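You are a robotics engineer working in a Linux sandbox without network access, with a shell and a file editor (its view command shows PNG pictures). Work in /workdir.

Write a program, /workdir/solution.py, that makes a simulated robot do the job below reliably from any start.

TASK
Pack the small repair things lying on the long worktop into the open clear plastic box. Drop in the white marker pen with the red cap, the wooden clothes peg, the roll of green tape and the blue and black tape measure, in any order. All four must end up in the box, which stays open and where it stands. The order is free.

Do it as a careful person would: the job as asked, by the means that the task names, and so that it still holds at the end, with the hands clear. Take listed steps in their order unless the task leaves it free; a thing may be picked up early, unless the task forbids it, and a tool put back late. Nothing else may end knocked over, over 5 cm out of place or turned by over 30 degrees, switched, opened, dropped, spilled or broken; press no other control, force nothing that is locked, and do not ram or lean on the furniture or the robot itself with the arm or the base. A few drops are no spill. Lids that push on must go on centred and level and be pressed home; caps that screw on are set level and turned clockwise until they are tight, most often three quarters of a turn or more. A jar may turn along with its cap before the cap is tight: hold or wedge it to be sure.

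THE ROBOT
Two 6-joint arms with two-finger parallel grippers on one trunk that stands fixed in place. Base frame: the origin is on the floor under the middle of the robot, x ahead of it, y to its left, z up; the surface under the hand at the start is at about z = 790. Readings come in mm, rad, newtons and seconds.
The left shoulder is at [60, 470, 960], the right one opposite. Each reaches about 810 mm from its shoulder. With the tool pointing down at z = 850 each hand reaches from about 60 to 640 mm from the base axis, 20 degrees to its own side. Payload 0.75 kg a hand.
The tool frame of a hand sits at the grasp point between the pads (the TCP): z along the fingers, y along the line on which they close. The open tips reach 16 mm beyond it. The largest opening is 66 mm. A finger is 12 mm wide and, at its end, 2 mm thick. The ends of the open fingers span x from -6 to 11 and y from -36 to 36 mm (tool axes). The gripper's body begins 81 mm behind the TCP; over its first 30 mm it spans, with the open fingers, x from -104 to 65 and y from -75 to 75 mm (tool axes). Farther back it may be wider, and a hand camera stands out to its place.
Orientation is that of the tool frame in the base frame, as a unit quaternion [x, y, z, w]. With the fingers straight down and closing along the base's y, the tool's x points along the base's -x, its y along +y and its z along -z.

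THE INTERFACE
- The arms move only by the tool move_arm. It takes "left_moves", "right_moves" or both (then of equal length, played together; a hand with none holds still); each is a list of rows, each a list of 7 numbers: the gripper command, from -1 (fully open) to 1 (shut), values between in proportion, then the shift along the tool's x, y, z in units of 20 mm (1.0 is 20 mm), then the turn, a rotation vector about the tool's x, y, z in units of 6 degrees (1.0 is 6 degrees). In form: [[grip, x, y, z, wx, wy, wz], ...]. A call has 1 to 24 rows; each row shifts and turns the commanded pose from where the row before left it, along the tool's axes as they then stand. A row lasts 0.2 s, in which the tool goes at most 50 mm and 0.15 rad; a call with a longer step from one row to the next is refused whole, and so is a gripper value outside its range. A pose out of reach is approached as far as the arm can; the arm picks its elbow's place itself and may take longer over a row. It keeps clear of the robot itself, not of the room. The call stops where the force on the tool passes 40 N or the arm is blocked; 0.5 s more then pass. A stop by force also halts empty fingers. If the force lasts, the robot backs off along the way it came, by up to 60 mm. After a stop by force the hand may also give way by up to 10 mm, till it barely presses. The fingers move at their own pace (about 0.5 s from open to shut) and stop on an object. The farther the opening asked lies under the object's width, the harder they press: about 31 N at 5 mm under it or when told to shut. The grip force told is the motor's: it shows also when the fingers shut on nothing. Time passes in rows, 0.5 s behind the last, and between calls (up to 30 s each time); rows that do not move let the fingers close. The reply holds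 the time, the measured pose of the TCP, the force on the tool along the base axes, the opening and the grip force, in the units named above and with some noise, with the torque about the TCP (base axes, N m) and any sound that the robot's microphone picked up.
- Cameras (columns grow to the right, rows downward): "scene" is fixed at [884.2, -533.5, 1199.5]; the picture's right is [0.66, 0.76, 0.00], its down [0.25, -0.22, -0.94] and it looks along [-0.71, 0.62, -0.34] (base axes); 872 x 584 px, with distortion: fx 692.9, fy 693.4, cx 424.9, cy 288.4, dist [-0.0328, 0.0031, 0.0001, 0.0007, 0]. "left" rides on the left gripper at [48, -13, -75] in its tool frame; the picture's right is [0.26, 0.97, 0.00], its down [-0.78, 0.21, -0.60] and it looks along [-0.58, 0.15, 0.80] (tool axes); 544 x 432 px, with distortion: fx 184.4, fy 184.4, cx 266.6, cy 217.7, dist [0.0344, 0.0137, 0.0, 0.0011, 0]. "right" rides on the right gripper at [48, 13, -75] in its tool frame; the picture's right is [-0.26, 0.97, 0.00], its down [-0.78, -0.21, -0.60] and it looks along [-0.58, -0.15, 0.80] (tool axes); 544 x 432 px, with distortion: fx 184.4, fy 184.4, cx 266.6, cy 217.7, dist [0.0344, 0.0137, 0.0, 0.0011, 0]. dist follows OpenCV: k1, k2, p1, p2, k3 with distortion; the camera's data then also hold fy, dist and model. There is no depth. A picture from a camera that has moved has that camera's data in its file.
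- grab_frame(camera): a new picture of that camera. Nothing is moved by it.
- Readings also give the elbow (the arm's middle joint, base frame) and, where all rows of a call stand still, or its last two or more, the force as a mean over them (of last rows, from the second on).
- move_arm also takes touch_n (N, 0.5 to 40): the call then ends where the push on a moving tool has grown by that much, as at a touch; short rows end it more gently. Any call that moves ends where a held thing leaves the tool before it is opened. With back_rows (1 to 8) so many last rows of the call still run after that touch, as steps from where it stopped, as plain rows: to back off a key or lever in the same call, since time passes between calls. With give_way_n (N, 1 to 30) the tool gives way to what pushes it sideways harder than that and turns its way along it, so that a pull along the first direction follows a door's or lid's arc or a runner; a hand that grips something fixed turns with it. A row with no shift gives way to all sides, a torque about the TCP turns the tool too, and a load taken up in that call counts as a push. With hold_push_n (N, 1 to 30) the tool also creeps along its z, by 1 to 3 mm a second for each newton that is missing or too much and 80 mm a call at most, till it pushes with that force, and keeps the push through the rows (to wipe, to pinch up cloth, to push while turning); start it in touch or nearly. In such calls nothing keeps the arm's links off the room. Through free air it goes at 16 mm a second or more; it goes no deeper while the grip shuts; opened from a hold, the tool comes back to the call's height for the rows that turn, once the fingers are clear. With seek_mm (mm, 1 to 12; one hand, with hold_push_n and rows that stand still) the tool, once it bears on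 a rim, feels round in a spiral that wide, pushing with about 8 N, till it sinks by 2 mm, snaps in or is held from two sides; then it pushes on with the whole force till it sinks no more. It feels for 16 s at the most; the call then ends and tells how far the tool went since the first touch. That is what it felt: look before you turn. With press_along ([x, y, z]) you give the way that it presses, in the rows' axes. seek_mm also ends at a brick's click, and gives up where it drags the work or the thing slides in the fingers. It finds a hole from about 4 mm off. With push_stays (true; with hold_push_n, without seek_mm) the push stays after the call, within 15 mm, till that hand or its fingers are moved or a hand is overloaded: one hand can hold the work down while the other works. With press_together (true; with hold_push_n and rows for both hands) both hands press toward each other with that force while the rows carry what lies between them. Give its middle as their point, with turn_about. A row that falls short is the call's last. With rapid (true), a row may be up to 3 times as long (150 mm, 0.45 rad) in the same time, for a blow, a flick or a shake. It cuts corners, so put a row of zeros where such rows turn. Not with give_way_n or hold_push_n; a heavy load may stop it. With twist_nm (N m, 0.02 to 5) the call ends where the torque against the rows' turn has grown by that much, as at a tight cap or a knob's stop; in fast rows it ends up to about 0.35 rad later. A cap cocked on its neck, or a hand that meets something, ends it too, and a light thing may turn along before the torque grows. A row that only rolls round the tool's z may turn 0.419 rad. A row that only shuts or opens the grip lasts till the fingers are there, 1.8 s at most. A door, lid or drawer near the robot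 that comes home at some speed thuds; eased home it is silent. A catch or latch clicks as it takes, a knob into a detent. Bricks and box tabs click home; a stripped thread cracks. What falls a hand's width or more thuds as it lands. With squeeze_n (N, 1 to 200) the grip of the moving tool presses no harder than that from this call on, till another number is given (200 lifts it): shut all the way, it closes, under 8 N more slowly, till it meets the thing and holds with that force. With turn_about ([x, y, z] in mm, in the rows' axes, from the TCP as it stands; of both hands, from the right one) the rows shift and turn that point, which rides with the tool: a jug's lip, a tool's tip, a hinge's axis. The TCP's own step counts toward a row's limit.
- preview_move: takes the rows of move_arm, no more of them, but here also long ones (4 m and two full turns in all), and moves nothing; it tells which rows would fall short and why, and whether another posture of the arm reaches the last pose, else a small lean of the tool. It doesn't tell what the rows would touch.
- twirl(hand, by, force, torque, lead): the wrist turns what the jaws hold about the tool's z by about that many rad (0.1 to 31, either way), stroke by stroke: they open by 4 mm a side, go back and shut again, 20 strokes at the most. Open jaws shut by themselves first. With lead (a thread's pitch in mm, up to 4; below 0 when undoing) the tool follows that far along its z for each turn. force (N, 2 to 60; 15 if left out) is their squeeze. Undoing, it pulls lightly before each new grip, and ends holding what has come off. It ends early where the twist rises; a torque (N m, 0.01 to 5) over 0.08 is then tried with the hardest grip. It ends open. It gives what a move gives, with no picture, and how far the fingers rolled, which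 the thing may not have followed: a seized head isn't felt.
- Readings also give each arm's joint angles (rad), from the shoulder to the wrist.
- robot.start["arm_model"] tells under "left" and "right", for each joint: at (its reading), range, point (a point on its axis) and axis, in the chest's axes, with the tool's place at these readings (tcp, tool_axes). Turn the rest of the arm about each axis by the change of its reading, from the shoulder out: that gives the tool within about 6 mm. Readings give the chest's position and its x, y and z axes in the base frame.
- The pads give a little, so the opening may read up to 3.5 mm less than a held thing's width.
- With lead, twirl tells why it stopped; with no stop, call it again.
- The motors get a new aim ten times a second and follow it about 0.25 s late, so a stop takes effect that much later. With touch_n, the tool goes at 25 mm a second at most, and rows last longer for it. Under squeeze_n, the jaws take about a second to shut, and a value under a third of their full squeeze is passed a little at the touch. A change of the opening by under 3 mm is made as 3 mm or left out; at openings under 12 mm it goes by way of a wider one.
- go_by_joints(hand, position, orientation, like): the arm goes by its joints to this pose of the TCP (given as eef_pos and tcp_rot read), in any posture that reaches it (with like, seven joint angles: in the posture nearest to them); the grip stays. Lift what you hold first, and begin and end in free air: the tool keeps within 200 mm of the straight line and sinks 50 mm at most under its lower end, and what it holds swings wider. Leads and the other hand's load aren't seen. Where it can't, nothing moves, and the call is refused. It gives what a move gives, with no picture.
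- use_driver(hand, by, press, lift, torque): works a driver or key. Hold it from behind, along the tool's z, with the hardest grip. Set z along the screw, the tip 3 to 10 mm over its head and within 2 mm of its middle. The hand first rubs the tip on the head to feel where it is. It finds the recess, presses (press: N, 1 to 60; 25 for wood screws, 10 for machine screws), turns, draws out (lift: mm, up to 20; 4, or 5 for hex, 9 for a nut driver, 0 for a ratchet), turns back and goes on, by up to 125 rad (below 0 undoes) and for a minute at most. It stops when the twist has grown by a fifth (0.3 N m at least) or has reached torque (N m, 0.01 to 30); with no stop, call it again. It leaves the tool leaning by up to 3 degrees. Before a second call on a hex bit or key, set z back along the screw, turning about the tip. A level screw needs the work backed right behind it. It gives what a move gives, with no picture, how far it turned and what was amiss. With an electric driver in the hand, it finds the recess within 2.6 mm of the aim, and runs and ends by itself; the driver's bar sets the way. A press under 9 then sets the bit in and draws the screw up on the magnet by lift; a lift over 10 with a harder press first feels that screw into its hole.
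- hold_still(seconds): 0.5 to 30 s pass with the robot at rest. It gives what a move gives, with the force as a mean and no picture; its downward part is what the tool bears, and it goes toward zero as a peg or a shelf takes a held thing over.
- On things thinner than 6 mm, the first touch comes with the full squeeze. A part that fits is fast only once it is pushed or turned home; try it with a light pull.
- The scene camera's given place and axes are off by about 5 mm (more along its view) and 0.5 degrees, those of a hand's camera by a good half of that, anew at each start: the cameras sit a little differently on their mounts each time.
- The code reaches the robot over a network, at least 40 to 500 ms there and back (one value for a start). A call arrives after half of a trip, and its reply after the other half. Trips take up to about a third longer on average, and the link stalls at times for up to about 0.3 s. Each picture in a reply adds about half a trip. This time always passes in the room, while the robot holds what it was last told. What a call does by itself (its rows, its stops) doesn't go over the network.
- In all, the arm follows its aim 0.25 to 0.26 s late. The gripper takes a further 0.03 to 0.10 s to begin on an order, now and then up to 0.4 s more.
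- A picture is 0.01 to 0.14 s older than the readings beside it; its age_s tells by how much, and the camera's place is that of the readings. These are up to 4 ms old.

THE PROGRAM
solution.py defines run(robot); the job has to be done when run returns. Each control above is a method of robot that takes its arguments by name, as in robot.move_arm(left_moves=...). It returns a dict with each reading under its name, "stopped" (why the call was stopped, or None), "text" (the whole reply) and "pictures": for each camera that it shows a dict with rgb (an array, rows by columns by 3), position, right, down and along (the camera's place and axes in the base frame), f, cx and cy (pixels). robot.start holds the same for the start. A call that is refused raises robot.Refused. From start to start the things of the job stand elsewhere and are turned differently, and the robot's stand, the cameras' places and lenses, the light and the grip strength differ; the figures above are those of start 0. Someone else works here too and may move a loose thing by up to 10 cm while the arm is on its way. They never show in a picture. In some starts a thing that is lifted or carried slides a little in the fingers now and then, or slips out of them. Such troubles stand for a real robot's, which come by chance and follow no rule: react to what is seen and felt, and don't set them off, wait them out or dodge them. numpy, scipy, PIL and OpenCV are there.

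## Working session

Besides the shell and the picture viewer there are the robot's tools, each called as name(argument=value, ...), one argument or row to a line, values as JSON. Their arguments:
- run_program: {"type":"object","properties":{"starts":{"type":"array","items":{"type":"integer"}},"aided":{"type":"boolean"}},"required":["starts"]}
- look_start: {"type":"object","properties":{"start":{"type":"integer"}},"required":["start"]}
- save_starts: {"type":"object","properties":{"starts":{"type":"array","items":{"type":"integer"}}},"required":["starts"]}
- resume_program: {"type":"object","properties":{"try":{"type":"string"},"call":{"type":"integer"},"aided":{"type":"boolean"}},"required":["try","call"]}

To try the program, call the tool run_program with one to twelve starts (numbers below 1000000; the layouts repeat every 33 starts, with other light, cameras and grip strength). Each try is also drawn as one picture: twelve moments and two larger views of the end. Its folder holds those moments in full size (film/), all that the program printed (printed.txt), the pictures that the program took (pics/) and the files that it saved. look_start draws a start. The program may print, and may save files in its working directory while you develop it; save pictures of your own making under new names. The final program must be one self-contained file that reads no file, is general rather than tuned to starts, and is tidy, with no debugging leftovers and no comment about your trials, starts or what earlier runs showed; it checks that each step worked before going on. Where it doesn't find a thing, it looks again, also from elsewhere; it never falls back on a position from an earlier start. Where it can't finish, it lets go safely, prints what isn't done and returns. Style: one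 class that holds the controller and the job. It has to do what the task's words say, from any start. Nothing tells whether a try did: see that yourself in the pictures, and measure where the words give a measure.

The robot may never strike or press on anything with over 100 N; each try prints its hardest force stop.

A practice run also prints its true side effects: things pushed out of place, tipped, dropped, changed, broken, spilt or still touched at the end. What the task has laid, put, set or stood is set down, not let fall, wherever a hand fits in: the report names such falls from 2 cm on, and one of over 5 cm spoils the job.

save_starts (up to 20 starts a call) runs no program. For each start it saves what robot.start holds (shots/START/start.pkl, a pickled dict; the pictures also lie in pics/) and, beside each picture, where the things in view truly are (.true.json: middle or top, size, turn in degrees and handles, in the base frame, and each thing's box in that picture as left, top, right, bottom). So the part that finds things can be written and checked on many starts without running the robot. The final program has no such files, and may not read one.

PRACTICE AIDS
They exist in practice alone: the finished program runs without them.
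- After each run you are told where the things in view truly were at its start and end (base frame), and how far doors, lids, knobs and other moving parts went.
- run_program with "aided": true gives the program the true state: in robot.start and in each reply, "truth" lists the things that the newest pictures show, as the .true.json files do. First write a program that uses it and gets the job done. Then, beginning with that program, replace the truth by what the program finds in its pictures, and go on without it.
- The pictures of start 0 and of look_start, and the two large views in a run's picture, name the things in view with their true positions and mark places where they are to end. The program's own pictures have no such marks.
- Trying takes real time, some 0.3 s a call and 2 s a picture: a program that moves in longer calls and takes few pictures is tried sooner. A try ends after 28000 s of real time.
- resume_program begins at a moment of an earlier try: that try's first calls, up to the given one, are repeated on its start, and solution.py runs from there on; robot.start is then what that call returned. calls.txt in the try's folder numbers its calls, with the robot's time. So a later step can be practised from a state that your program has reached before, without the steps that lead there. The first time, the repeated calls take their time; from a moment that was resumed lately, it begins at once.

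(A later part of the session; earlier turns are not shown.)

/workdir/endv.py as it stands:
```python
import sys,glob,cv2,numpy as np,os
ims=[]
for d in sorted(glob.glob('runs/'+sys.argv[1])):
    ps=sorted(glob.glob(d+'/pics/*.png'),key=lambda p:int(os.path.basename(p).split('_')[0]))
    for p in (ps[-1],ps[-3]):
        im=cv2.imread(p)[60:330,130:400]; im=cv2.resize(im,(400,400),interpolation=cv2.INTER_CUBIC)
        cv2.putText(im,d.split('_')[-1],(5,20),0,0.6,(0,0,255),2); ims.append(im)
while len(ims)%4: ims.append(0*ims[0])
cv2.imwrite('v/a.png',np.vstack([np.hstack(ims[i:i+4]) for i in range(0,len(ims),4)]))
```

```bash
cd /workdir; python3 endv.py "025*"; sed -n 55,100p runs/025_start1026/calls.txt | tr '\n' ';'; echo; ls runs/025_start1026/pics/*.png | xargs -n1 basename | tr '\n' ' '; echo;  ls runs/025_start1025/pics/*.png | xargs -n1 basename | tr '\n' ' '
```

```text
55 99.0 s move_arm;56 100.3 s hold_still;57 104.7 s move_arm;58 106.0 s hold_still;59 106.2 s grab_frame;60 108.4 s move_arm;61 109.7 s hold_still;62 110.7 s move_arm;63 111.9 s hold_still;64 112.2 s grab_frame;65 113.9 s move_arm;66 115.1 s hold_still;67 116.1 s move_arm;68 117.4 s hold_still;69 119.0 s move_arm;70 120.3 s hold_still;71 121.5 s move_arm;72 125.5 s move_arm;73 126.8 s hold_still;74 127.1 s grab_frame;75 129.4 s move_arm;76 130.7 s hold_still;77 130.9 s grab_frame;78 133.9 s move_arm;79 135.2 s hold_still;80 135.5 s grab_frame;81 137.9 s move_arm;82 139.1 s hold_still;83 139.4 s grab_frame;84 141.6 s move_arm;85 142.9 s hold_still;86 143.2 s grab_frame;87 146.4 s move_arm;88 147.6 s hold_still;89 149.2 s move_arm;90 150.5 s hold_still;91 150.7 s grab_frame;92 153.1 s move_arm;93 154.3 s hold_still;94 154.7 s grab_frame;95 157.8 s move_arm;96 159.1 s hold_still;97 159.3 s grab_frame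;98 161.8 s move_arm;99 163.1 s hold_still;100 163.3 s grab_frame;
000_left.png 000_right.png 000_scene.png 006_scene.png 009_left.png 013_left.png 017_left.png 020_left.png 024_left.png 030_right.png 034_right.png 038_right.png 041_right.png 045_right.png 052_left.png 055_left.png 062_right.png 065_right.png 074_left.png 080_left.png 092_left.png 095_left.png 099_left.png 102_left.png 106_left.png 112_right.png 115_right.png 119_right.png 122_right.png 126_right.png 132_left.png 135_left.png 141_right.png 144_right.png 151_left.png 157_left.png 166_left.png 169_left.png 173_left.png 178_left.png 190_left.png 193_left.png 199_right.png 202_right.png 209_left.png 215_left.png 221_left.png 224_left.png 228_left.png 233_left.png 243_left.png 246_left.png 251_right.png 255_right.png 261_left.png 265_left.png 271_left.png 274_left.png 277_left.png 283_left.png 294_left.png 298_left.png 303_right.png 306_right.png 313_left.png 316_left.png 322_left.png 327_left.png 330_left.png 335_left.png 348_left.png 351_left.png 356_right.png 359_right.png 
000_left.png 000_right.png 000_scene.png 006_scene.png 009_left.png 013_left.png 017_left.png 020_left.png 024_left.png 030_right.png 034_right.png 038_right.png 041_right.png 045_right.png 052_left.png 055_left.png 062_right.png 065_right.png 071_right.png 077_right.png 084_right.png 088_right.png 091_right.png 095_right.png 108_right.png 111_right.png 117_left.png 121_left.png 126_left.png 129_left.png 142_left.png 145_left.png 149_left.png 152_left.png 156_left.png 161_right.png 165_right.png 168_right.png 171_right.png 175_right.png 180_left.png 184_left.png 189_right.png 193_right.png 201_left.png 204_left.png 211_left.png 214_left.png 218_left.png 223_left.png 233_left.png 236_left.png 241_right.png 245_right.png 252_left.png 255_left.png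 261_left.png 264_left.png 268_left.png 271_left.png 283_left.png 286_left.png 291_right.png 294_right.png 302_left.png 305_left.png 312_left.png 315_left.png 318_left.png 323_left.png 333_left.png 336_left.png 341_right.png 344_right.png 
```

View /workdir/v/a.png

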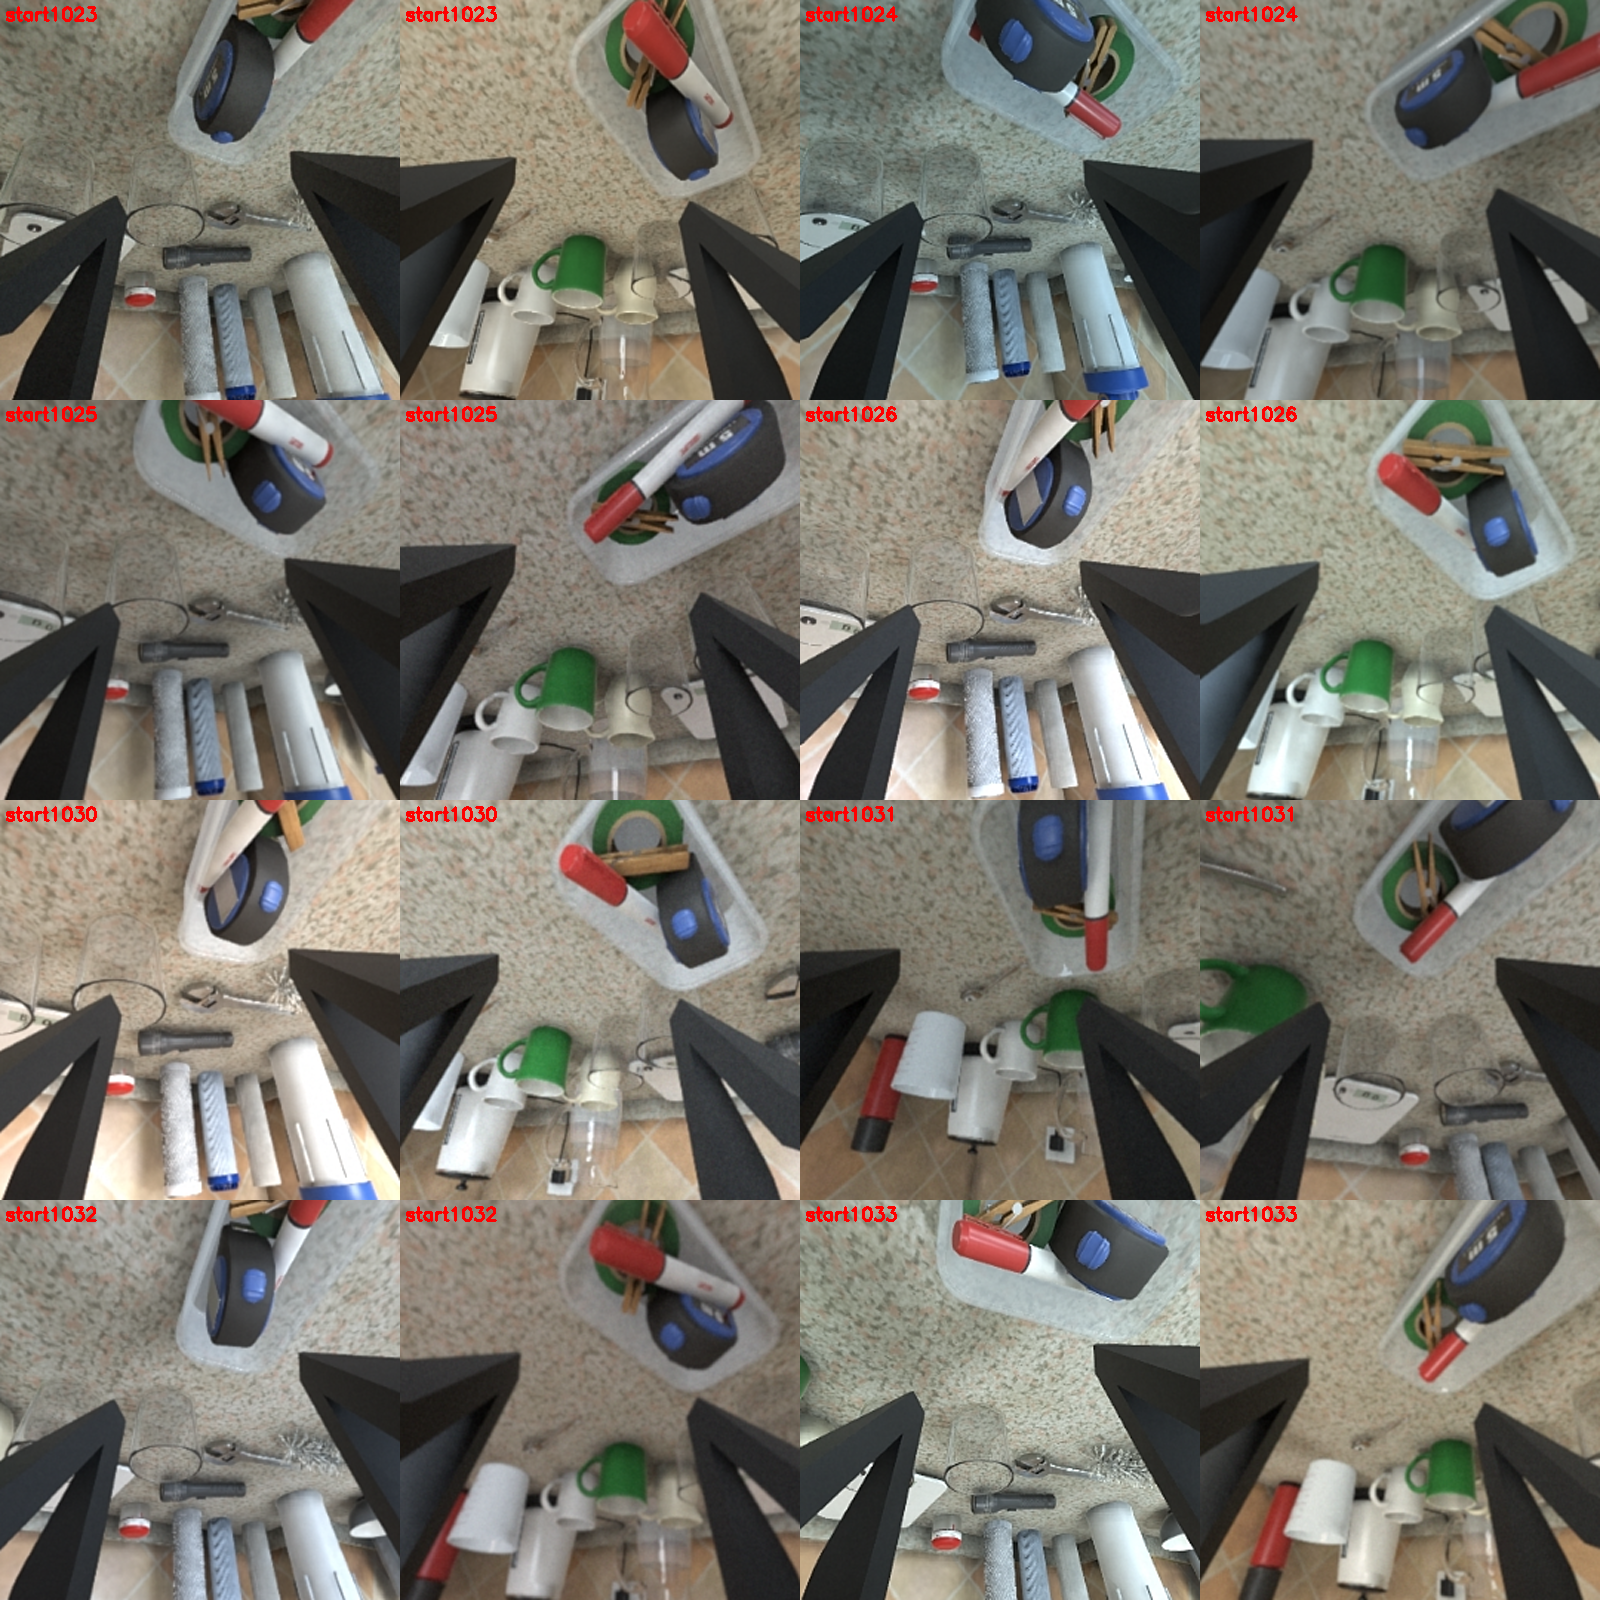

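```bash
cd /workdir; python3 - <<'E'
import cv2,numpy as np
L=[('025_start1026',n) for n in ('074_left','080_left','092_left','151_left','157_left','166_left')]+[('025_start1025',n) for n in ('126_left','129_left','142_left','152_left','201_left','204_left')]
ims=[]
for r,n in L:
    im=cv2.imread(f'runs/{r}/pics/{n}.png'); im=cv2.resize(im,(480,381)); cv2.putText(im,r[-4:]+' '+n,(5,20),0,0.6,(0,0,255),2); ims.append(im)
cv2.imwrite('v/b.png',np.vstack([np.hstack(ims[i:i+3]) for i in range(0,12,3)]))
E
```

```text
(no output)
```

View /workdir/v/b.png

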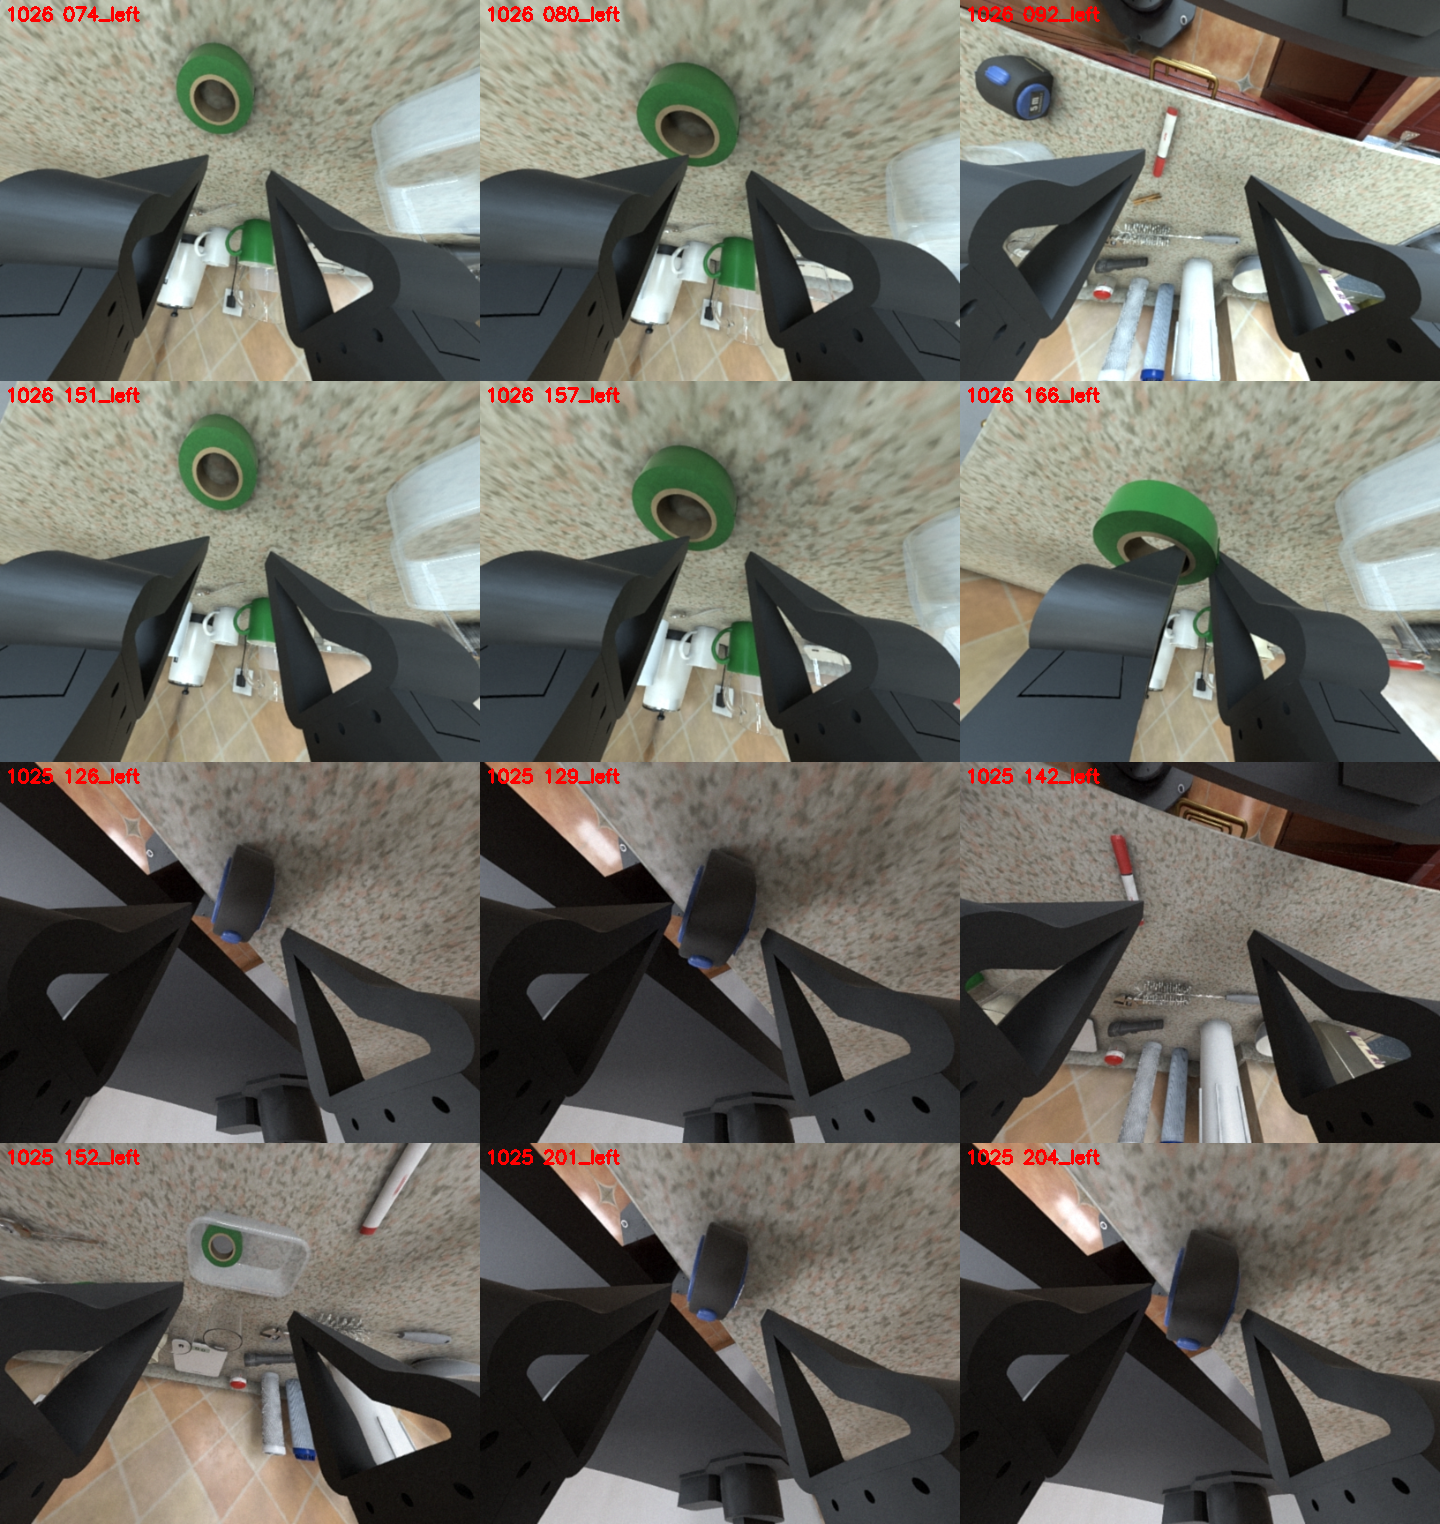

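run_program(
  starts=[1034,1035,1036,1037,1038],
  aided=false,
)

```text
start 1034: the program ran to its end; ended at 387 s after 247 calls; force stops 0; side effects: none; picture: runs/026_start1034/film.png
truly, at the start (base frame, mm): marker pen middle [449.0, 213.0, 799.0], turned -175.0 degrees; food box middle [513.0, -13.0, 820.0], turned -146.0 degrees; clothes peg middle [506.0, 133.0, 795.0], turned 32.0 degrees; insulating tape middle [483.0, -184.0, 799.0], turned 122.0 degrees; tape measure middle [357.0, -21.0, 823.0], turned 75.0 degrees; tumbler middle [700.0, 20.0, 836.0], turned -90.0 degrees
truly, at the end (base frame, mm): marker pen middle [493.0, -4.0, 824.0], turned -140.0 degrees; food box middle [510.0, -15.0, 820.0], turned -146.0 degrees; clothes peg middle [481.0, -36.0, 818.0], turned -25.0 degrees; insulating tape middle [478.0, -35.0, 803.0], turned -111.0 degrees; tape measure middle [539.0, 0.0, 827.0], turned 40.0 degrees; bottle brush middle [645.0, 350.0, 822.0], turned -86.0 degrees; teaspoon middle [625.0, -280.0, 797.0], turned -85.0 degrees; measuring jug middle [685.0, -495.0, 862.0], turned -90.0 degrees
truly, parts that move: top drawer slides from 0 (shut) to 400 (open) mm: 0 at the start, 0 to 0 on the way, 0 at the end; kitchen scale tare button slides from 0 (shut) to 2 (open) mm: -0 at the start, -0 to -0 on the way, -0 at the end
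All four things are in the box.

start 1035: the program ran to its end; ended at 363 s after 245 calls; force stops 0; side effects: none; picture: runs/026_start1035/film.png
truly, at the start (base frame, mm): marker pen middle [363.0, 120.0, 799.0], turned 56.0 degrees; food box middle [396.0, -49.0, 820.0], turned 86.0 degrees; clothes peg middle [466.0, 80.0, 795.0], turned 142.0 degrees; insulating tape middle [286.0, -356.0, 799.0], turned -77.0 degrees; tape measure middle [306.0, -66.0, 823.0], turned -106.0 degrees; tumbler middle [600.0, -30.0, 836.0], turned -90.0 degrees; adjustable spanner middle [630.0, 170.0, 798.0], turned -78.0 degrees; bottle brush middle [545.0, 300.0, 822.0], turned -86.0 degrees; teaspoon middle [525.0, -330.0, 797.0], turned -85.0 degrees; mug middle [620.0, -270.0, 837.0], turned -130.0 degrees; tumbler middle [650.0, -130.0, 836.0], turned -90.0 degrees
truly, at the end (base frame, mm): marker pen middle [406.0, -57.0, 822.0], turned -104.0 degrees; food box middle [396.0, -50.0, 820.0], turned 86.0 degrees; clothes peg middle [387.0, -85.0, 818.0], turned 130.0 degrees; insulating tape middle [391.0, -88.0, 803.0], turned -62.0 degrees; tape measure middle [391.0, -19.0, 827.0], turned -104.0 degrees; teaspoon middle [525.0, -330.0, 797.0], turned -85.0 degrees; bottle brush middle [545.0, 300.0, 822.0], turned -86.0 degrees; measuring jug middle [585.0, -545.0, 862.0], turned -90.0 degrees; mug middle [620.0, -270.0, 837.0], turned -130.0 degrees; mug middle [660.0, -400.0, 837.0], turned -160.0 degrees
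truly, parts that move: top drawer slides from 0 (shut) to 400 (open) mm: 0 at the start, 0 to 0 on the way, 0 at the end; kettle lid turns from 0 (shut) to 82 (open) degrees: -0 at the start, -0 to -0 on the way, -0 at the end; filter cupboard door turns from 0 (shut) to 88 (open) degrees: 0 at the start, 0 to 0 on the way, 0 at the end
All four things are in the box.

start 1036: the program ran to its end; ended at 370 s after 255 calls; force stops 0; side effects: none; picture: runs/026_start1036/film.png
truly, at the start (base frame, mm): marker pen middle [392.0, 186.0, 799.0], turned -127.0 degrees; food box middle [443.0, -53.0, 820.0], turned -114.0 degrees; clothes peg middle [504.0, 248.0, 795.0], turned 76.0 degrees; insulating tape middle [388.0, -195.0, 799.0], turned -174.0 degrees; tape measure middle [315.0, -107.0, 823.0], turned -24.0 degrees; teaspoon middle [575.0, -330.0, 797.0], turned -85.0 degrees; tumbler middle [650.0, -30.0, 836.0], turned -90.0 degrees; mug middle [670.0, -270.0, 837.0], turned -130.0 degrees; tumbler middle [700.0, -130.0, 836.0], turned -90.0 degrees
truly, at the end (base frame, mm): marker pen middle [420.0, -34.0, 831.0], turned -114.0 degrees; food box middle [447.0, -36.0, 820.0], turned -116.0 degrees; clothes peg middle [430.0, -70.0, 818.0], turned -58.0 degrees; insulating tape middle [430.0, -68.0, 803.0], turned 96.0 degrees; tape measure middle [460.0, -8.0, 827.0], turned -114.0 degrees; teaspoon middle [575.0, -330.0, 797.0], turned -85.0 degrees; bottle brush middle [595.0, 300.0, 822.0], turned -86.0 degrees; measuring jug middle [635.0, -545.0, 862.0], turned -90.0 degrees
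truly, parts that move: top drawer slides from 0 (shut) to 400 (open) mm: 0 at the start, 0 to 0 on the way, 0 at the end; kitchen scale tare button slides from 0 (shut) to 2 (open) mm: -0 at the start, -0 to -0 on the way, -0 at the end
All four things are in the box.

start 1037: the program ran to its end; ended at 559 s after 303 calls; force stops 0; side effects: none; picture: runs/026_start1037/film.png
truly, at the start (base frame, mm): marker pen middle [376.0, 358.0, 799.0], turned 9.0 degrees; food box middle [531.0, 23.0, 820.0], turned 171.0 degrees; clothes peg middle [507.0, 360.0, 795.0], turned -126.0 degrees; insulating tape middle [488.0, -129.0, 799.0], turned -137.0 degrees; tape measure middle [406.0, 128.0, 823.0], turned 140.0 degrees; bottle brush middle [645.0, 400.0, 822.0], turned -86.0 degrees
truly, at the end (base frame, mm): marker pen middle [520.0, 10.0, 825.0], turned -16.0 degrees; food box middle [531.0, 26.0, 820.0], turned 171.0 degrees; clothes peg middle [499.0, 38.0, 818.0], turned -149.0 degrees; insulating tape middle [493.0, 32.0, 803.0], turned 175.0 degrees; tape measure middle [562.0, 25.0, 827.0], turned 166.0 degrees; teaspoon middle [625.0, -230.0, 797.0], turned -85.0 degrees; measuring jug middle [685.0, -445.0, 862.0], turned -90.0 degrees; bottle brush middle [645.0, 400.0, 822.0], turned -86.0 degrees
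truly, parts that move: top drawer slides from 0 (shut) to 400 (open) mm: 0 at the start, 0 to 0 on the way, 0 at the end; filter cupboard door turns from 0 (shut) to 88 (open) degrees: 0 at the start, 0 to 0 on the way, 0 at the end; kitchen scale tare button slides from 0 (shut) to 2 (open) mm: -0 at the start, -0 to -0 on the way, -0 at the end
All four things are in the box.

start 1038: the program ran to its end; ended at 559 s after 354 calls; force stops 0; side effects: none; picture: runs/026_start1038/film.png
truly, at the start (base frame, mm): marker pen middle [307.0, 236.0, 799.0], turned 94.0 degrees; food box middle [466.0, 82.0, 820.0], turned -106.0 degrees; clothes peg middle [437.0, 312.0, 795.0], turned 154.0 degrees; insulating tape middle [491.0, -256.0, 799.0], turned -37.0 degrees; tape measure middle [362.0, -91.0, 823.0], turned -136.0 degrees; bottle brush middle [595.0, 350.0, 822.0], turned -86.0 degrees; adjustable spanner middle [680.0, 220.0, 798.0], turned -78.0 degrees; tumbler middle [650.0, 20.0, 836.0], turned -90.0 degrees; top drawer middle [489.0, 278.0, 627.0], slid to 0.0 (shut 0.0, open 400.0)
truly, at the end (base frame, mm): marker pen middle [446.0, 80.0, 827.0], turned -101.0 degrees; food box middle [467.0, 83.0, 820.0], turned -107.0 degrees; clothes peg middle [459.0, 45.0, 818.0], turned -156.0 degrees; insulating tape middle [454.0, 48.0, 803.0], turned -11.0 degrees; tape measure middle [478.0, 113.0, 827.0], turned -100.0 degrees; teaspoon middle [575.0, -280.0, 797.0], turned -85.0 degrees; bottle brush middle [595.0, 350.0, 822.0], turned -86.0 degrees; measuring jug middle [635.0, -495.0, 862.0], turned -90.0 degrees
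truly, parts that move: top drawer slides from 0 (shut) to 400 (open) mm: 0 at the start, 0 to 0 on the way, 0 at the end; kitchen scale tare button slides from 0 (shut) to 2 (open) mm: -0 at the start, -0 to -0 on the way, -0 at the end
All four things are in the box.
```

run_program(
  starts=[1039,1040,1041,1042],
  aided=false,
)

```text
start 1039: the program ran to its end; ended at 351 s after 238 calls; force stops 0; side effects: none; picture: runs/027_start1039/film.png
truly, at the start (base frame, mm): marker pen middle [465.0, 181.0, 799.0], turned 37.0 degrees; food box middle [541.0, -46.0, 820.0], turned -165.0 degrees; clothes peg middle [622.0, 114.0, 795.0], turned -120.0 degrees; insulating tape middle [479.0, -282.0, 799.0], turned -26.0 degrees; tape measure middle [348.0, 15.0, 823.0], turned 58.0 degrees; teaspoon middle [625.0, -280.0, 797.0], turned -85.0 degrees
truly, at the end (base frame, mm): marker pen middle [525.0, -33.0, 827.0], turned 20.0 degrees; food box middle [537.0, -48.0, 820.0], turned -166.0 degrees; clothes peg middle [506.0, -57.0, 818.0], turned 135.0 degrees; insulating tape middle [500.0, -57.0, 803.0], turned 155.0 degrees; tape measure middle [568.0, -43.0, 827.0], turned 18.0 degrees; bottle brush middle [645.0, 350.0, 822.0], turned -86.0 degrees; teaspoon middle [625.0, -280.0, 797.0], turned -85.0 degrees
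truly, parts that move: top drawer slides from 0 (shut) to 400 (open) mm: 0 at the start, 0 to 0 on the way, 0 at the end; kitchen scale tare button slides from 0 (shut) to 2 (open) mm: -0 at the start, -0 to -0 on the way, -0 at the end; filter cupboard door turns from 0 (shut) to 88 (open) degrees: 0 at the start, 0 to 0 on the way, 0 at the end
All four things are in the box.

start 1040: the program ran to its end; ended at 464 s after 249 calls; force stops 0; side effects: none; picture: runs/027_start1040/film.png
truly, at the start (base frame, mm): marker pen middle [365.0, 298.0, 799.0], turned -17.0 degrees; food box middle [468.0, -60.0, 820.0], turned -109.0 degrees; clothes peg middle [405.0, 189.0, 795.0], turned 69.0 degrees; insulating tape middle [308.0, -253.0, 799.0], turned -35.0 degrees; tape measure middle [301.0, 57.0, 823.0], turned 123.0 degrees; teaspoon middle [575.0, -280.0, 797.0], turned -85.0 degrees; tumbler middle [650.0, 20.0, 836.0], turned -90.0 degrees; mug middle [670.0, -220.0, 837.0], turned -130.0 degrees; tumbler middle [700.0, -80.0, 836.0], turned -90.0 degrees
truly, at the end (base frame, mm): marker pen middle [479.0, -72.0, 825.0], turned -114.0 degrees; food box middle [466.0, -59.0, 820.0], turned -108.0 degrees; clothes peg middle [455.0, -86.0, 818.0], turned -54.0 degrees; insulating tape middle [454.0, -95.0, 803.0], turned -55.0 degrees; tape measure middle [473.0, -28.0, 827.0], turned 65.0 degrees; teaspoon middle [575.0, -280.0, 797.0], turned -85.0 degrees; bottle brush middle [595.0, 350.0, 822.0], turned -86.0 degrees; measuring jug middle [635.0, -495.0, 862.0], turned -90.0 degrees
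truly, parts that move: top drawer slides from 0 (shut) to 400 (open) mm: 0 at the start, 0 to 0 on the way, 0 at the end; kitchen scale tare button slides from 0 (shut) to 2 (open) mm: -0 at the start, -0 to -0 on the way, -0 at the end; filter cupboard door turns from 0 (shut) to 88 (open) degrees: 0 at the start, 0 to 0 on the way, 0 at the end; middle drawer slides from 0 (shut) to 400 (open) mm: 0 at the start, 0 to 0 on the way, 0 at the end
All four things are in the box.

start 1041: the program ran to its end; ended at 475 s after 244 calls; force stops 0; side effects: none; picture: runs/027_start1041/film.png
truly, at the start (base frame, mm): marker pen middle [385.0, 197.0, 799.0], turned 87.0 degrees; food box middle [467.0, -13.0, 820.0], turned 84.0 degrees; clothes peg middle [507.0, 169.0, 795.0], turned -92.0 degrees; insulating tape middle [256.0, -178.0, 799.0], turned -42.0 degrees; tape measure middle [295.0, 155.0, 823.0], turned 41.0 degrees; teaspoon middle [525.0, -230.0, 797.0], turned -85.0 degrees; bottle brush middle [545.0, 400.0, 822.0], turned -86.0 degrees; tumbler middle [600.0, 70.0, 836.0], turned -90.0 degrees; mug middle [620.0, -170.0, 837.0], turned -130.0 degrees; adjustable spanner middle [630.0, 270.0, 798.0], turned -78.0 degrees; tumbler middle [650.0, -30.0, 836.0], turned -90.0 degrees; mug middle [660.0, -300.0, 837.0], turned -160.0 degrees; milk jug middle [720.0, -125.0, 840.0], turned -100.0 degrees; measuring jug middle [585.0, -445.0, 862.0], turned -90.0 degrees
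truly, at the end (base frame, mm): marker pen middle [482.0, -20.0, 823.0], turned -99.0 degrees; food box middle [466.0, -12.0, 820.0], turned 85.0 degrees; clothes peg middle [460.0, -45.0, 818.0], turned -48.0 degrees; insulating tape middle [462.0, -51.0, 803.0], turned -81.0 degrees; tape measure middle [464.0, 17.0, 827.0], turned -98.0 degrees; bottle brush middle [545.0, 400.0, 822.0], turned -86.0 degrees; measuring jug middle [585.0, -445.0, 862.0], turned -90.0 degrees; teaspoon middle [525.0, -230.0, 797.0], turned -85.0 degrees; flask cup middle [600.0, -620.0, 1022.0], turned -90.0 degrees; vacuum flask middle [600.0, -620.0, 916.0], turned -90.0 degrees; adjustable spanner middle [630.0, 270.0, 798.0], turned -78.0 degrees; pre-filter head middle [720.0, 490.0, 1087.0], turned -90.0 degrees; mug middle [660.0, -300.0, 837.0], turned -160.0 degrees
truly, parts that move: top drawer slides from 0 (shut) to 400 (open) mm: 0 at the start, 0 to 0 on the way, 0 at the end; kitchen scale tare button slides from 0 (shut) to 2 (open) mm: -0 at the start, -0 to -0 on the way, -0 at the end; kettle lid turns from 0 (shut) to 82 (open) degrees: -0 at the start, -0 to -0 on the way, -0 at the end; kettle switch turns from 0 (shut) to 14 (open) degrees: 0 at the start, 0 to 0 on the way, 0 at the end; filter cupboard door turns from 0 (shut) to 88 (open) degrees: 0 at the start, 0 to 0 on the way, 0 at the end
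All four things are in the box.

start 1042: the program ran to its end; ended at 567 s after 337 calls; force stops 0; side effects: none; picture: runs/027_start1042/film.png
truly, at the start (base frame, mm): marker pen middle [441.0, 271.0, 799.0], turned -41.0 degrees; food box middle [540.0, -98.0, 820.0], turned -35.0 degrees; clothes peg middle [562.0, 120.0, 795.0], turned -145.0 degrees; insulating tape middle [450.0, -319.0, 799.0], turned 45.0 degrees; tape measure middle [399.0, 36.0, 823.0], turned -31.0 degrees; teaspoon middle [625.0, -280.0, 797.0], turned -85.0 degrees; tumbler middle [700.0, 20.0, 836.0], turned -90.0 degrees; mug middle [720.0, -220.0, 837.0], turned -130.0 degrees
truly, at the end (base frame, mm): marker pen middle [537.0, -112.0, 824.0], turned -26.0 degrees; food box middle [540.0, -98.0, 820.0], turned -36.0 degrees; clothes peg middle [566.0, -118.0, 818.0], turned -90.0 degrees; insulating tape middle [572.0, -119.0, 803.0], turned 72.0 degrees; tape measure middle [520.0, -74.0, 827.0], turned -23.0 degrees; teaspoon middle [625.0, -280.0, 797.0], turned -85.0 degrees; bottle brush middle [645.0, 350.0, 822.0], turned -86.0 degrees; measuring jug middle [685.0, -495.0, 862.0], turned -90.0 degrees
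truly, parts that move: top drawer slides from 0 (shut) to 400 (open) mm: 0 at the start, 0 to 0 on the way, 0 at the end; kitchen scale tare button slides from 0 (shut) to 2 (open) mm: -0 at the start, -0 to -0 on the way, -0 at the end; kettle switch turns from 0 (shut) to 14 (open) degrees: 0 at the start, 0 to 0 on the way, 0 at the end; middle drawer slides from 0 (shut) to 400 (open) mm: 0 at the start, 0 to 0 on the way, 0 at the end; filter cupboard door turns from 0 (shut) to 88 (open) degrees: 0 at the start, 0 to 0 on the way, 0 at the end
All four things are in the box.
```

```bash
cd /workdir; cmp solution.py final_v1.py && echo same; python3 endv.py "02[67]*"; python3 - <<'E'
import cv2
im=cv2.imread('/workdir/v/a.png'); cv2.imwrite('/workdir/v/a.png',cv2.resize(im,None,fx=0.8,fy=0.8,interpolation=cv2.INTER_AREA))
E
ls runs/026_start1036/pics/*.png | xargs -n1 basename | tr '\n' ' '; cat runs/02[3-7]*/printed.txt | sort | uniq -c
```

```text
same
000_left.png 000_right.png 000_scene.png 006_scene.png 009_left.png 013_left.png 016_left.png 020_left.png 023_left.png 029_right.png 033_right.png 036_right.png 040_right.png 043_right.png 050_left.png 053_left.png 060_right.png 063_right.png 068_right.png 072_right.png 079_right.png 083_right.png 086_right.png 093_right.png 106_right.png 109_right.png 116_left.png 119_left.png 128_right.png 133_right.png 140_right.png 144_right.png 147_right.png 150_right.png 162_right.png 166_right.png 171_left.png 175_left.png 180_left.png 185_left.png 192_left.png 195_left.png 201_left.png 205_left.png 211_left.png 216_left.png 228_left.png 231_left.png 237_right.png 240_right.png 247_left.png 250_left.png 257_left.png 260_left.png 263_left.png 266_left.png 276_left.png 279_left.png 285_right.png 288_right.png      33 All four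 things are in the box.
      1 Looking again: the fingers didn't get down to the roll of tape.
      1 Looking again: the tape measure slipped out of the fingers.
```

View /workdir/v/a.png

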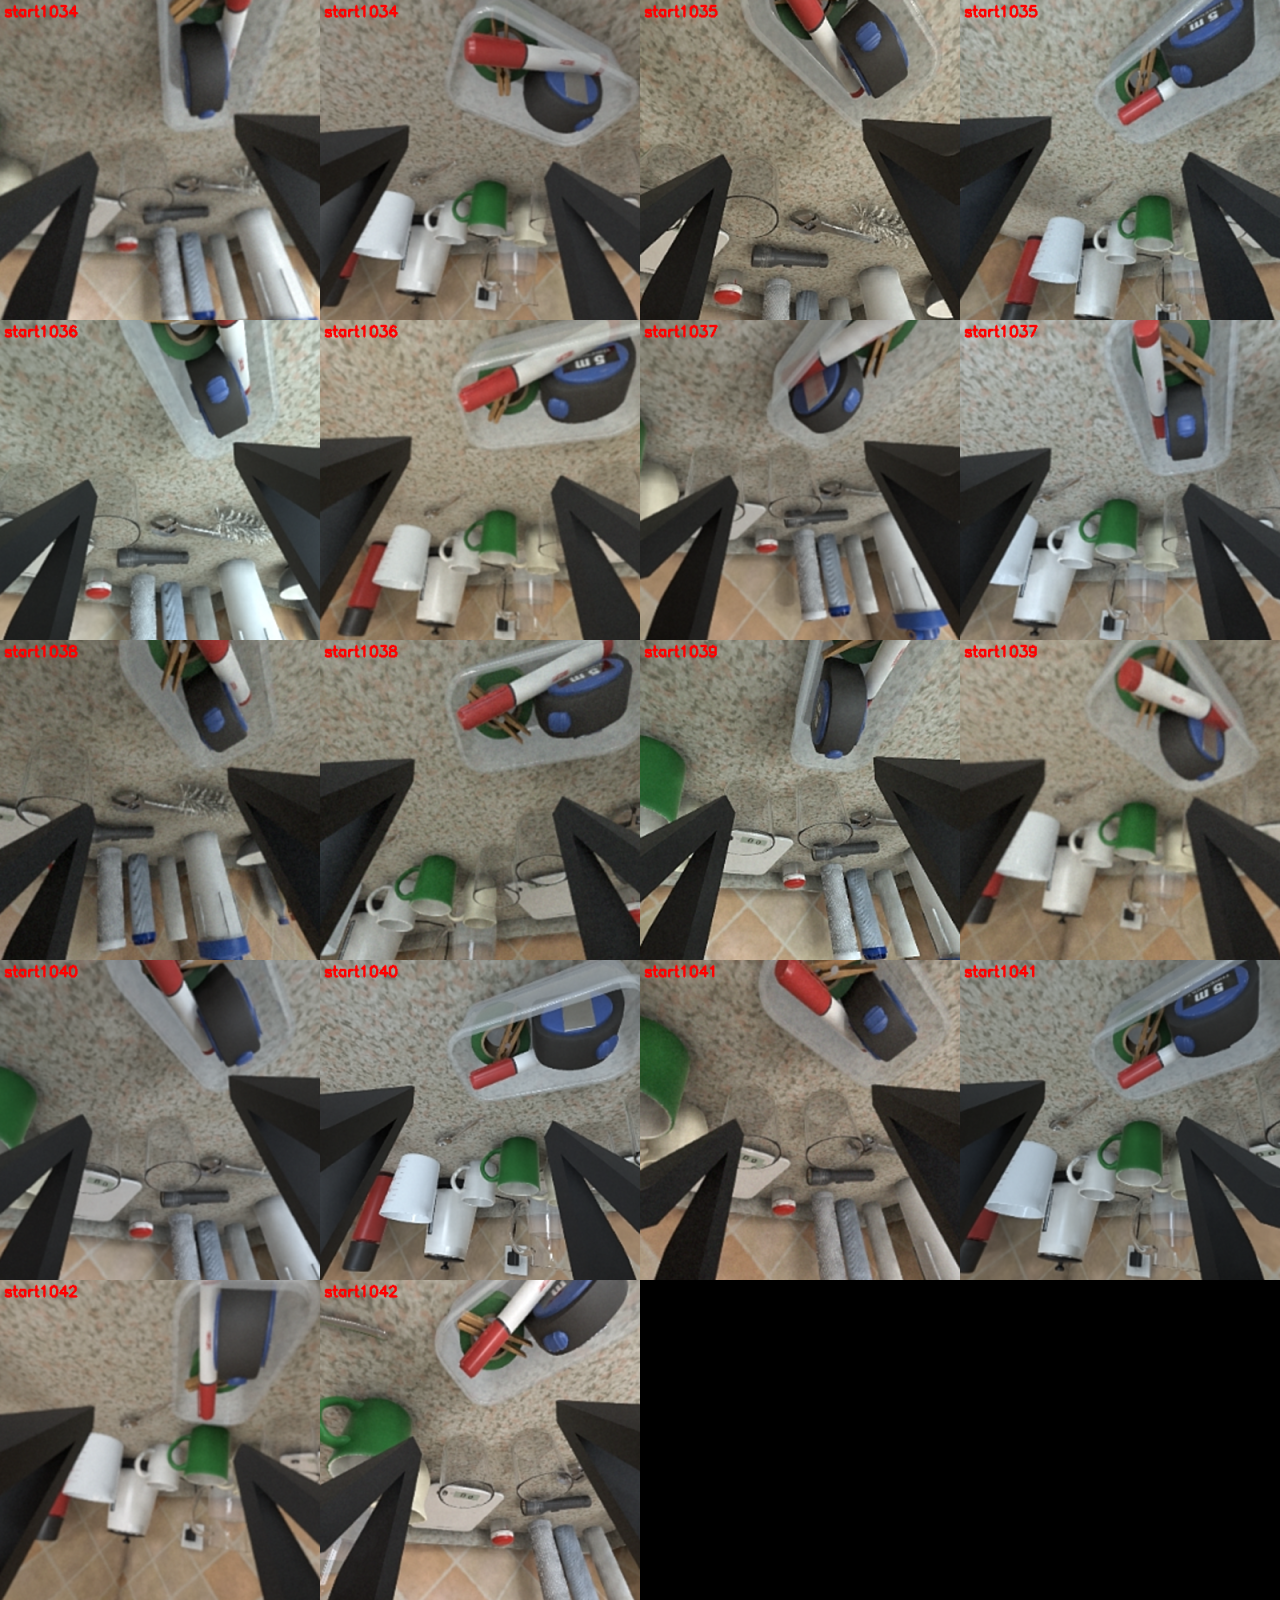

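```bash
cd /workdir; python3 - <<'E'
import cv2,numpy as np
L=[('026_start1036',n) for n in ('063_right','109_right','133_right','140_right','144_right','147_right','150_right','166_right','231_left')]
ims=[]
for r,n in L:
    im=cv2.imread(f'runs/{r}/pics/{n}.png'); im=cv2.resize(im,(480,381)); cv2.putText(im,r[-4:]+' '+n,(5,20),0,0.6,(0,0,255),2); ims.append(im)
cv2.imwrite('v/b.png',np.vstack([np.hstack(ims[i:i+3]) for i in range(0,9,3)]))
fs=sorted(__import__('glob').glob('runs/026_start1036/film/*.png')); print([f.split('/')[-1] for f in fs], cv2.imread(fs[0]).shape)
E
sed -n 112,142p runs/026_start1036/calls.txt | tr '\n' ';'
```

```text
['00_0s.png', '01_12s.png', '02_38s.png', '03_65s.png', '04_91s.png', '05_117s.png', '06_139s.png', '07_180s.png', '08_213s.png', '09_254s.png', '10_318s.png', '11_370s.png'] (400, 640, 3)
112 167.9 s grab_frame;113 169.3 s move_arm;114 170.4 s hold_still;115 171.9 s move_arm;116 173.4 s move_arm;117 174.5 s hold_still;118 174.6 s grab_frame;119 179.8 s move_arm;120 180.9 s hold_still;121 181.0 s grab_frame;122 183.0 s move_arm;123 184.1 s hold_still;124 184.2 s grab_frame;125 186.0 s move_arm;126 187.1 s hold_still;127 187.2 s grab_frame;128 188.6 s move_arm;129 189.7 s hold_still;130 191.0 s move_arm;131 192.3 s move_arm;132 193.4 s hold_still;133 194.2 s move_arm;134 195.3 s hold_still;135 196.5 s move_arm;136 198.3 s move_arm;137 199.3 s hold_still;138 199.4 s grab_frame;139 201.2 s move_arm;140 202.3 s hold_still;141 202.4 s grab_frame;142 205.8 s move_arm;
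```

View /workdir/v/b.png

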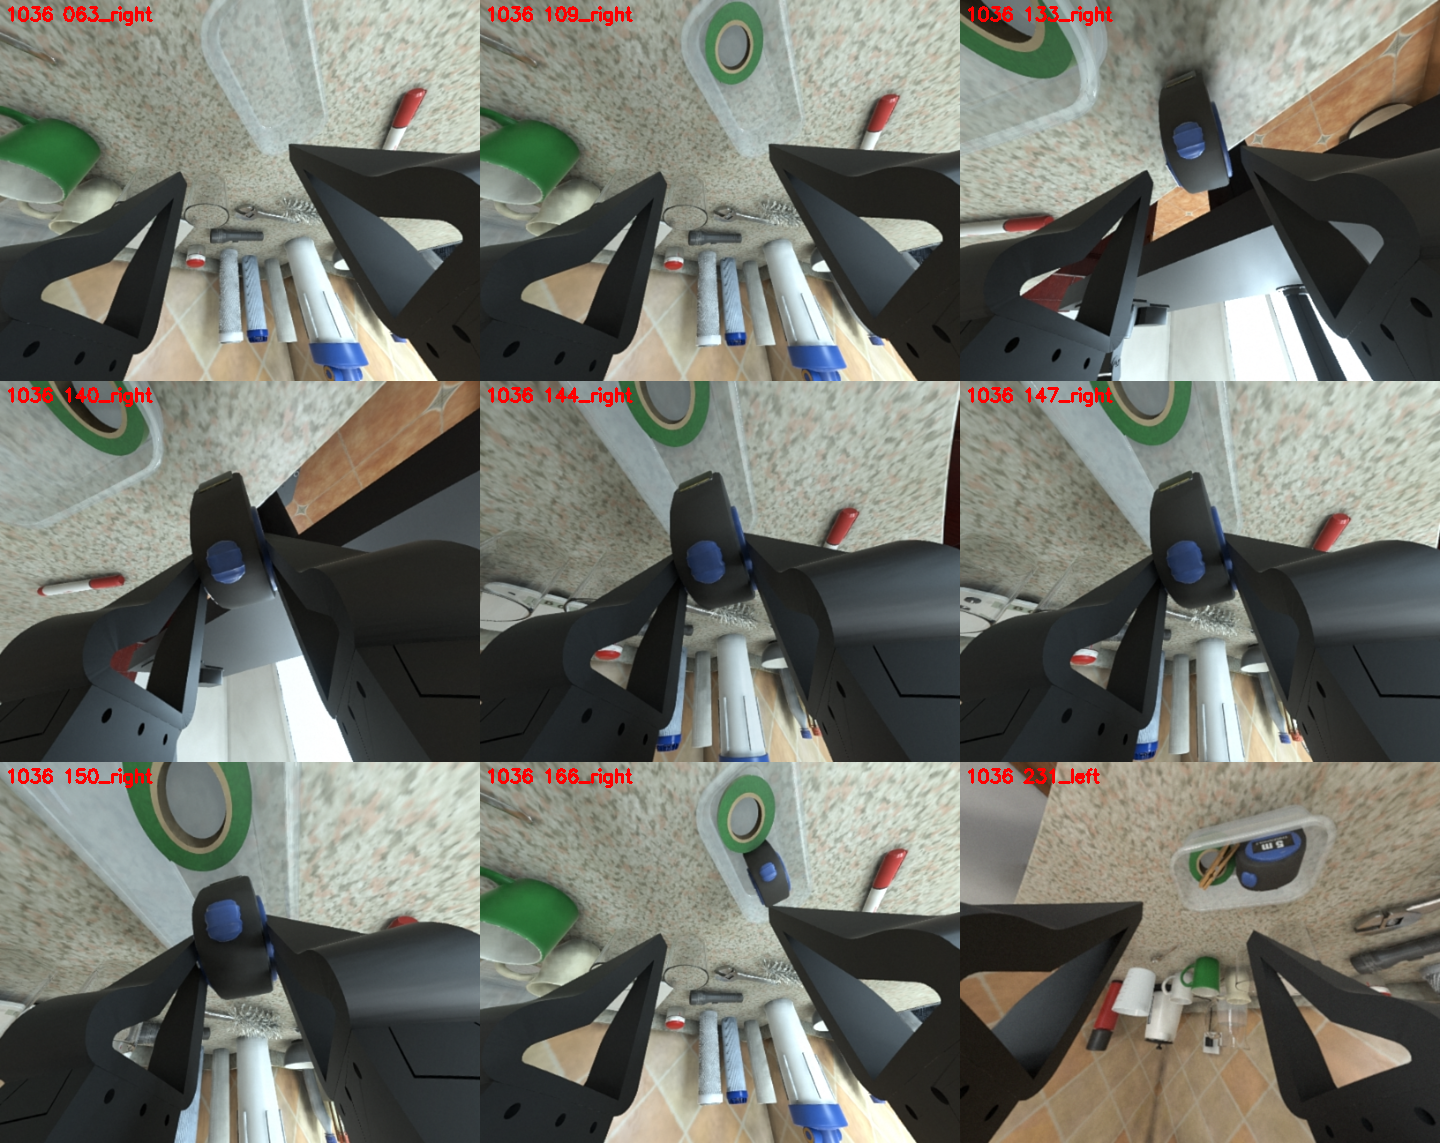

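```bash
cd /workdir; for d in runs/02[3-7]*; do cmp -s solution.py $d/solution.py && echo same || echo "DIFF $d"; done | sort | uniq -c; grep -n "^import\|^from\|^class\|^def run\|open(\|truth\|pickle\|print(" solution.py; wc -l solution.py
```

```text
     33 same
10:from types import SimpleNamespace as Record
12:import cv2
13:import numpy as np
14:from scipy.spatial.transform import Rotation
173:def footprint(view):
330:    ahead, aside = footprint(view)[:, ::4, ::4]
834:class Packer:
985:        return masked(view, footprint(view)[0] > self.front + 5)
1317:                    print(f"Looking again: {reason}.")
1325:            print(f"Giving up, as a call was refused: {reason}")
1332:        print("Not in the box: " + ", ".join(missing) + "." if missing else "All four things are in the box.")
1335:def run(robot):
1336 solution.py
```

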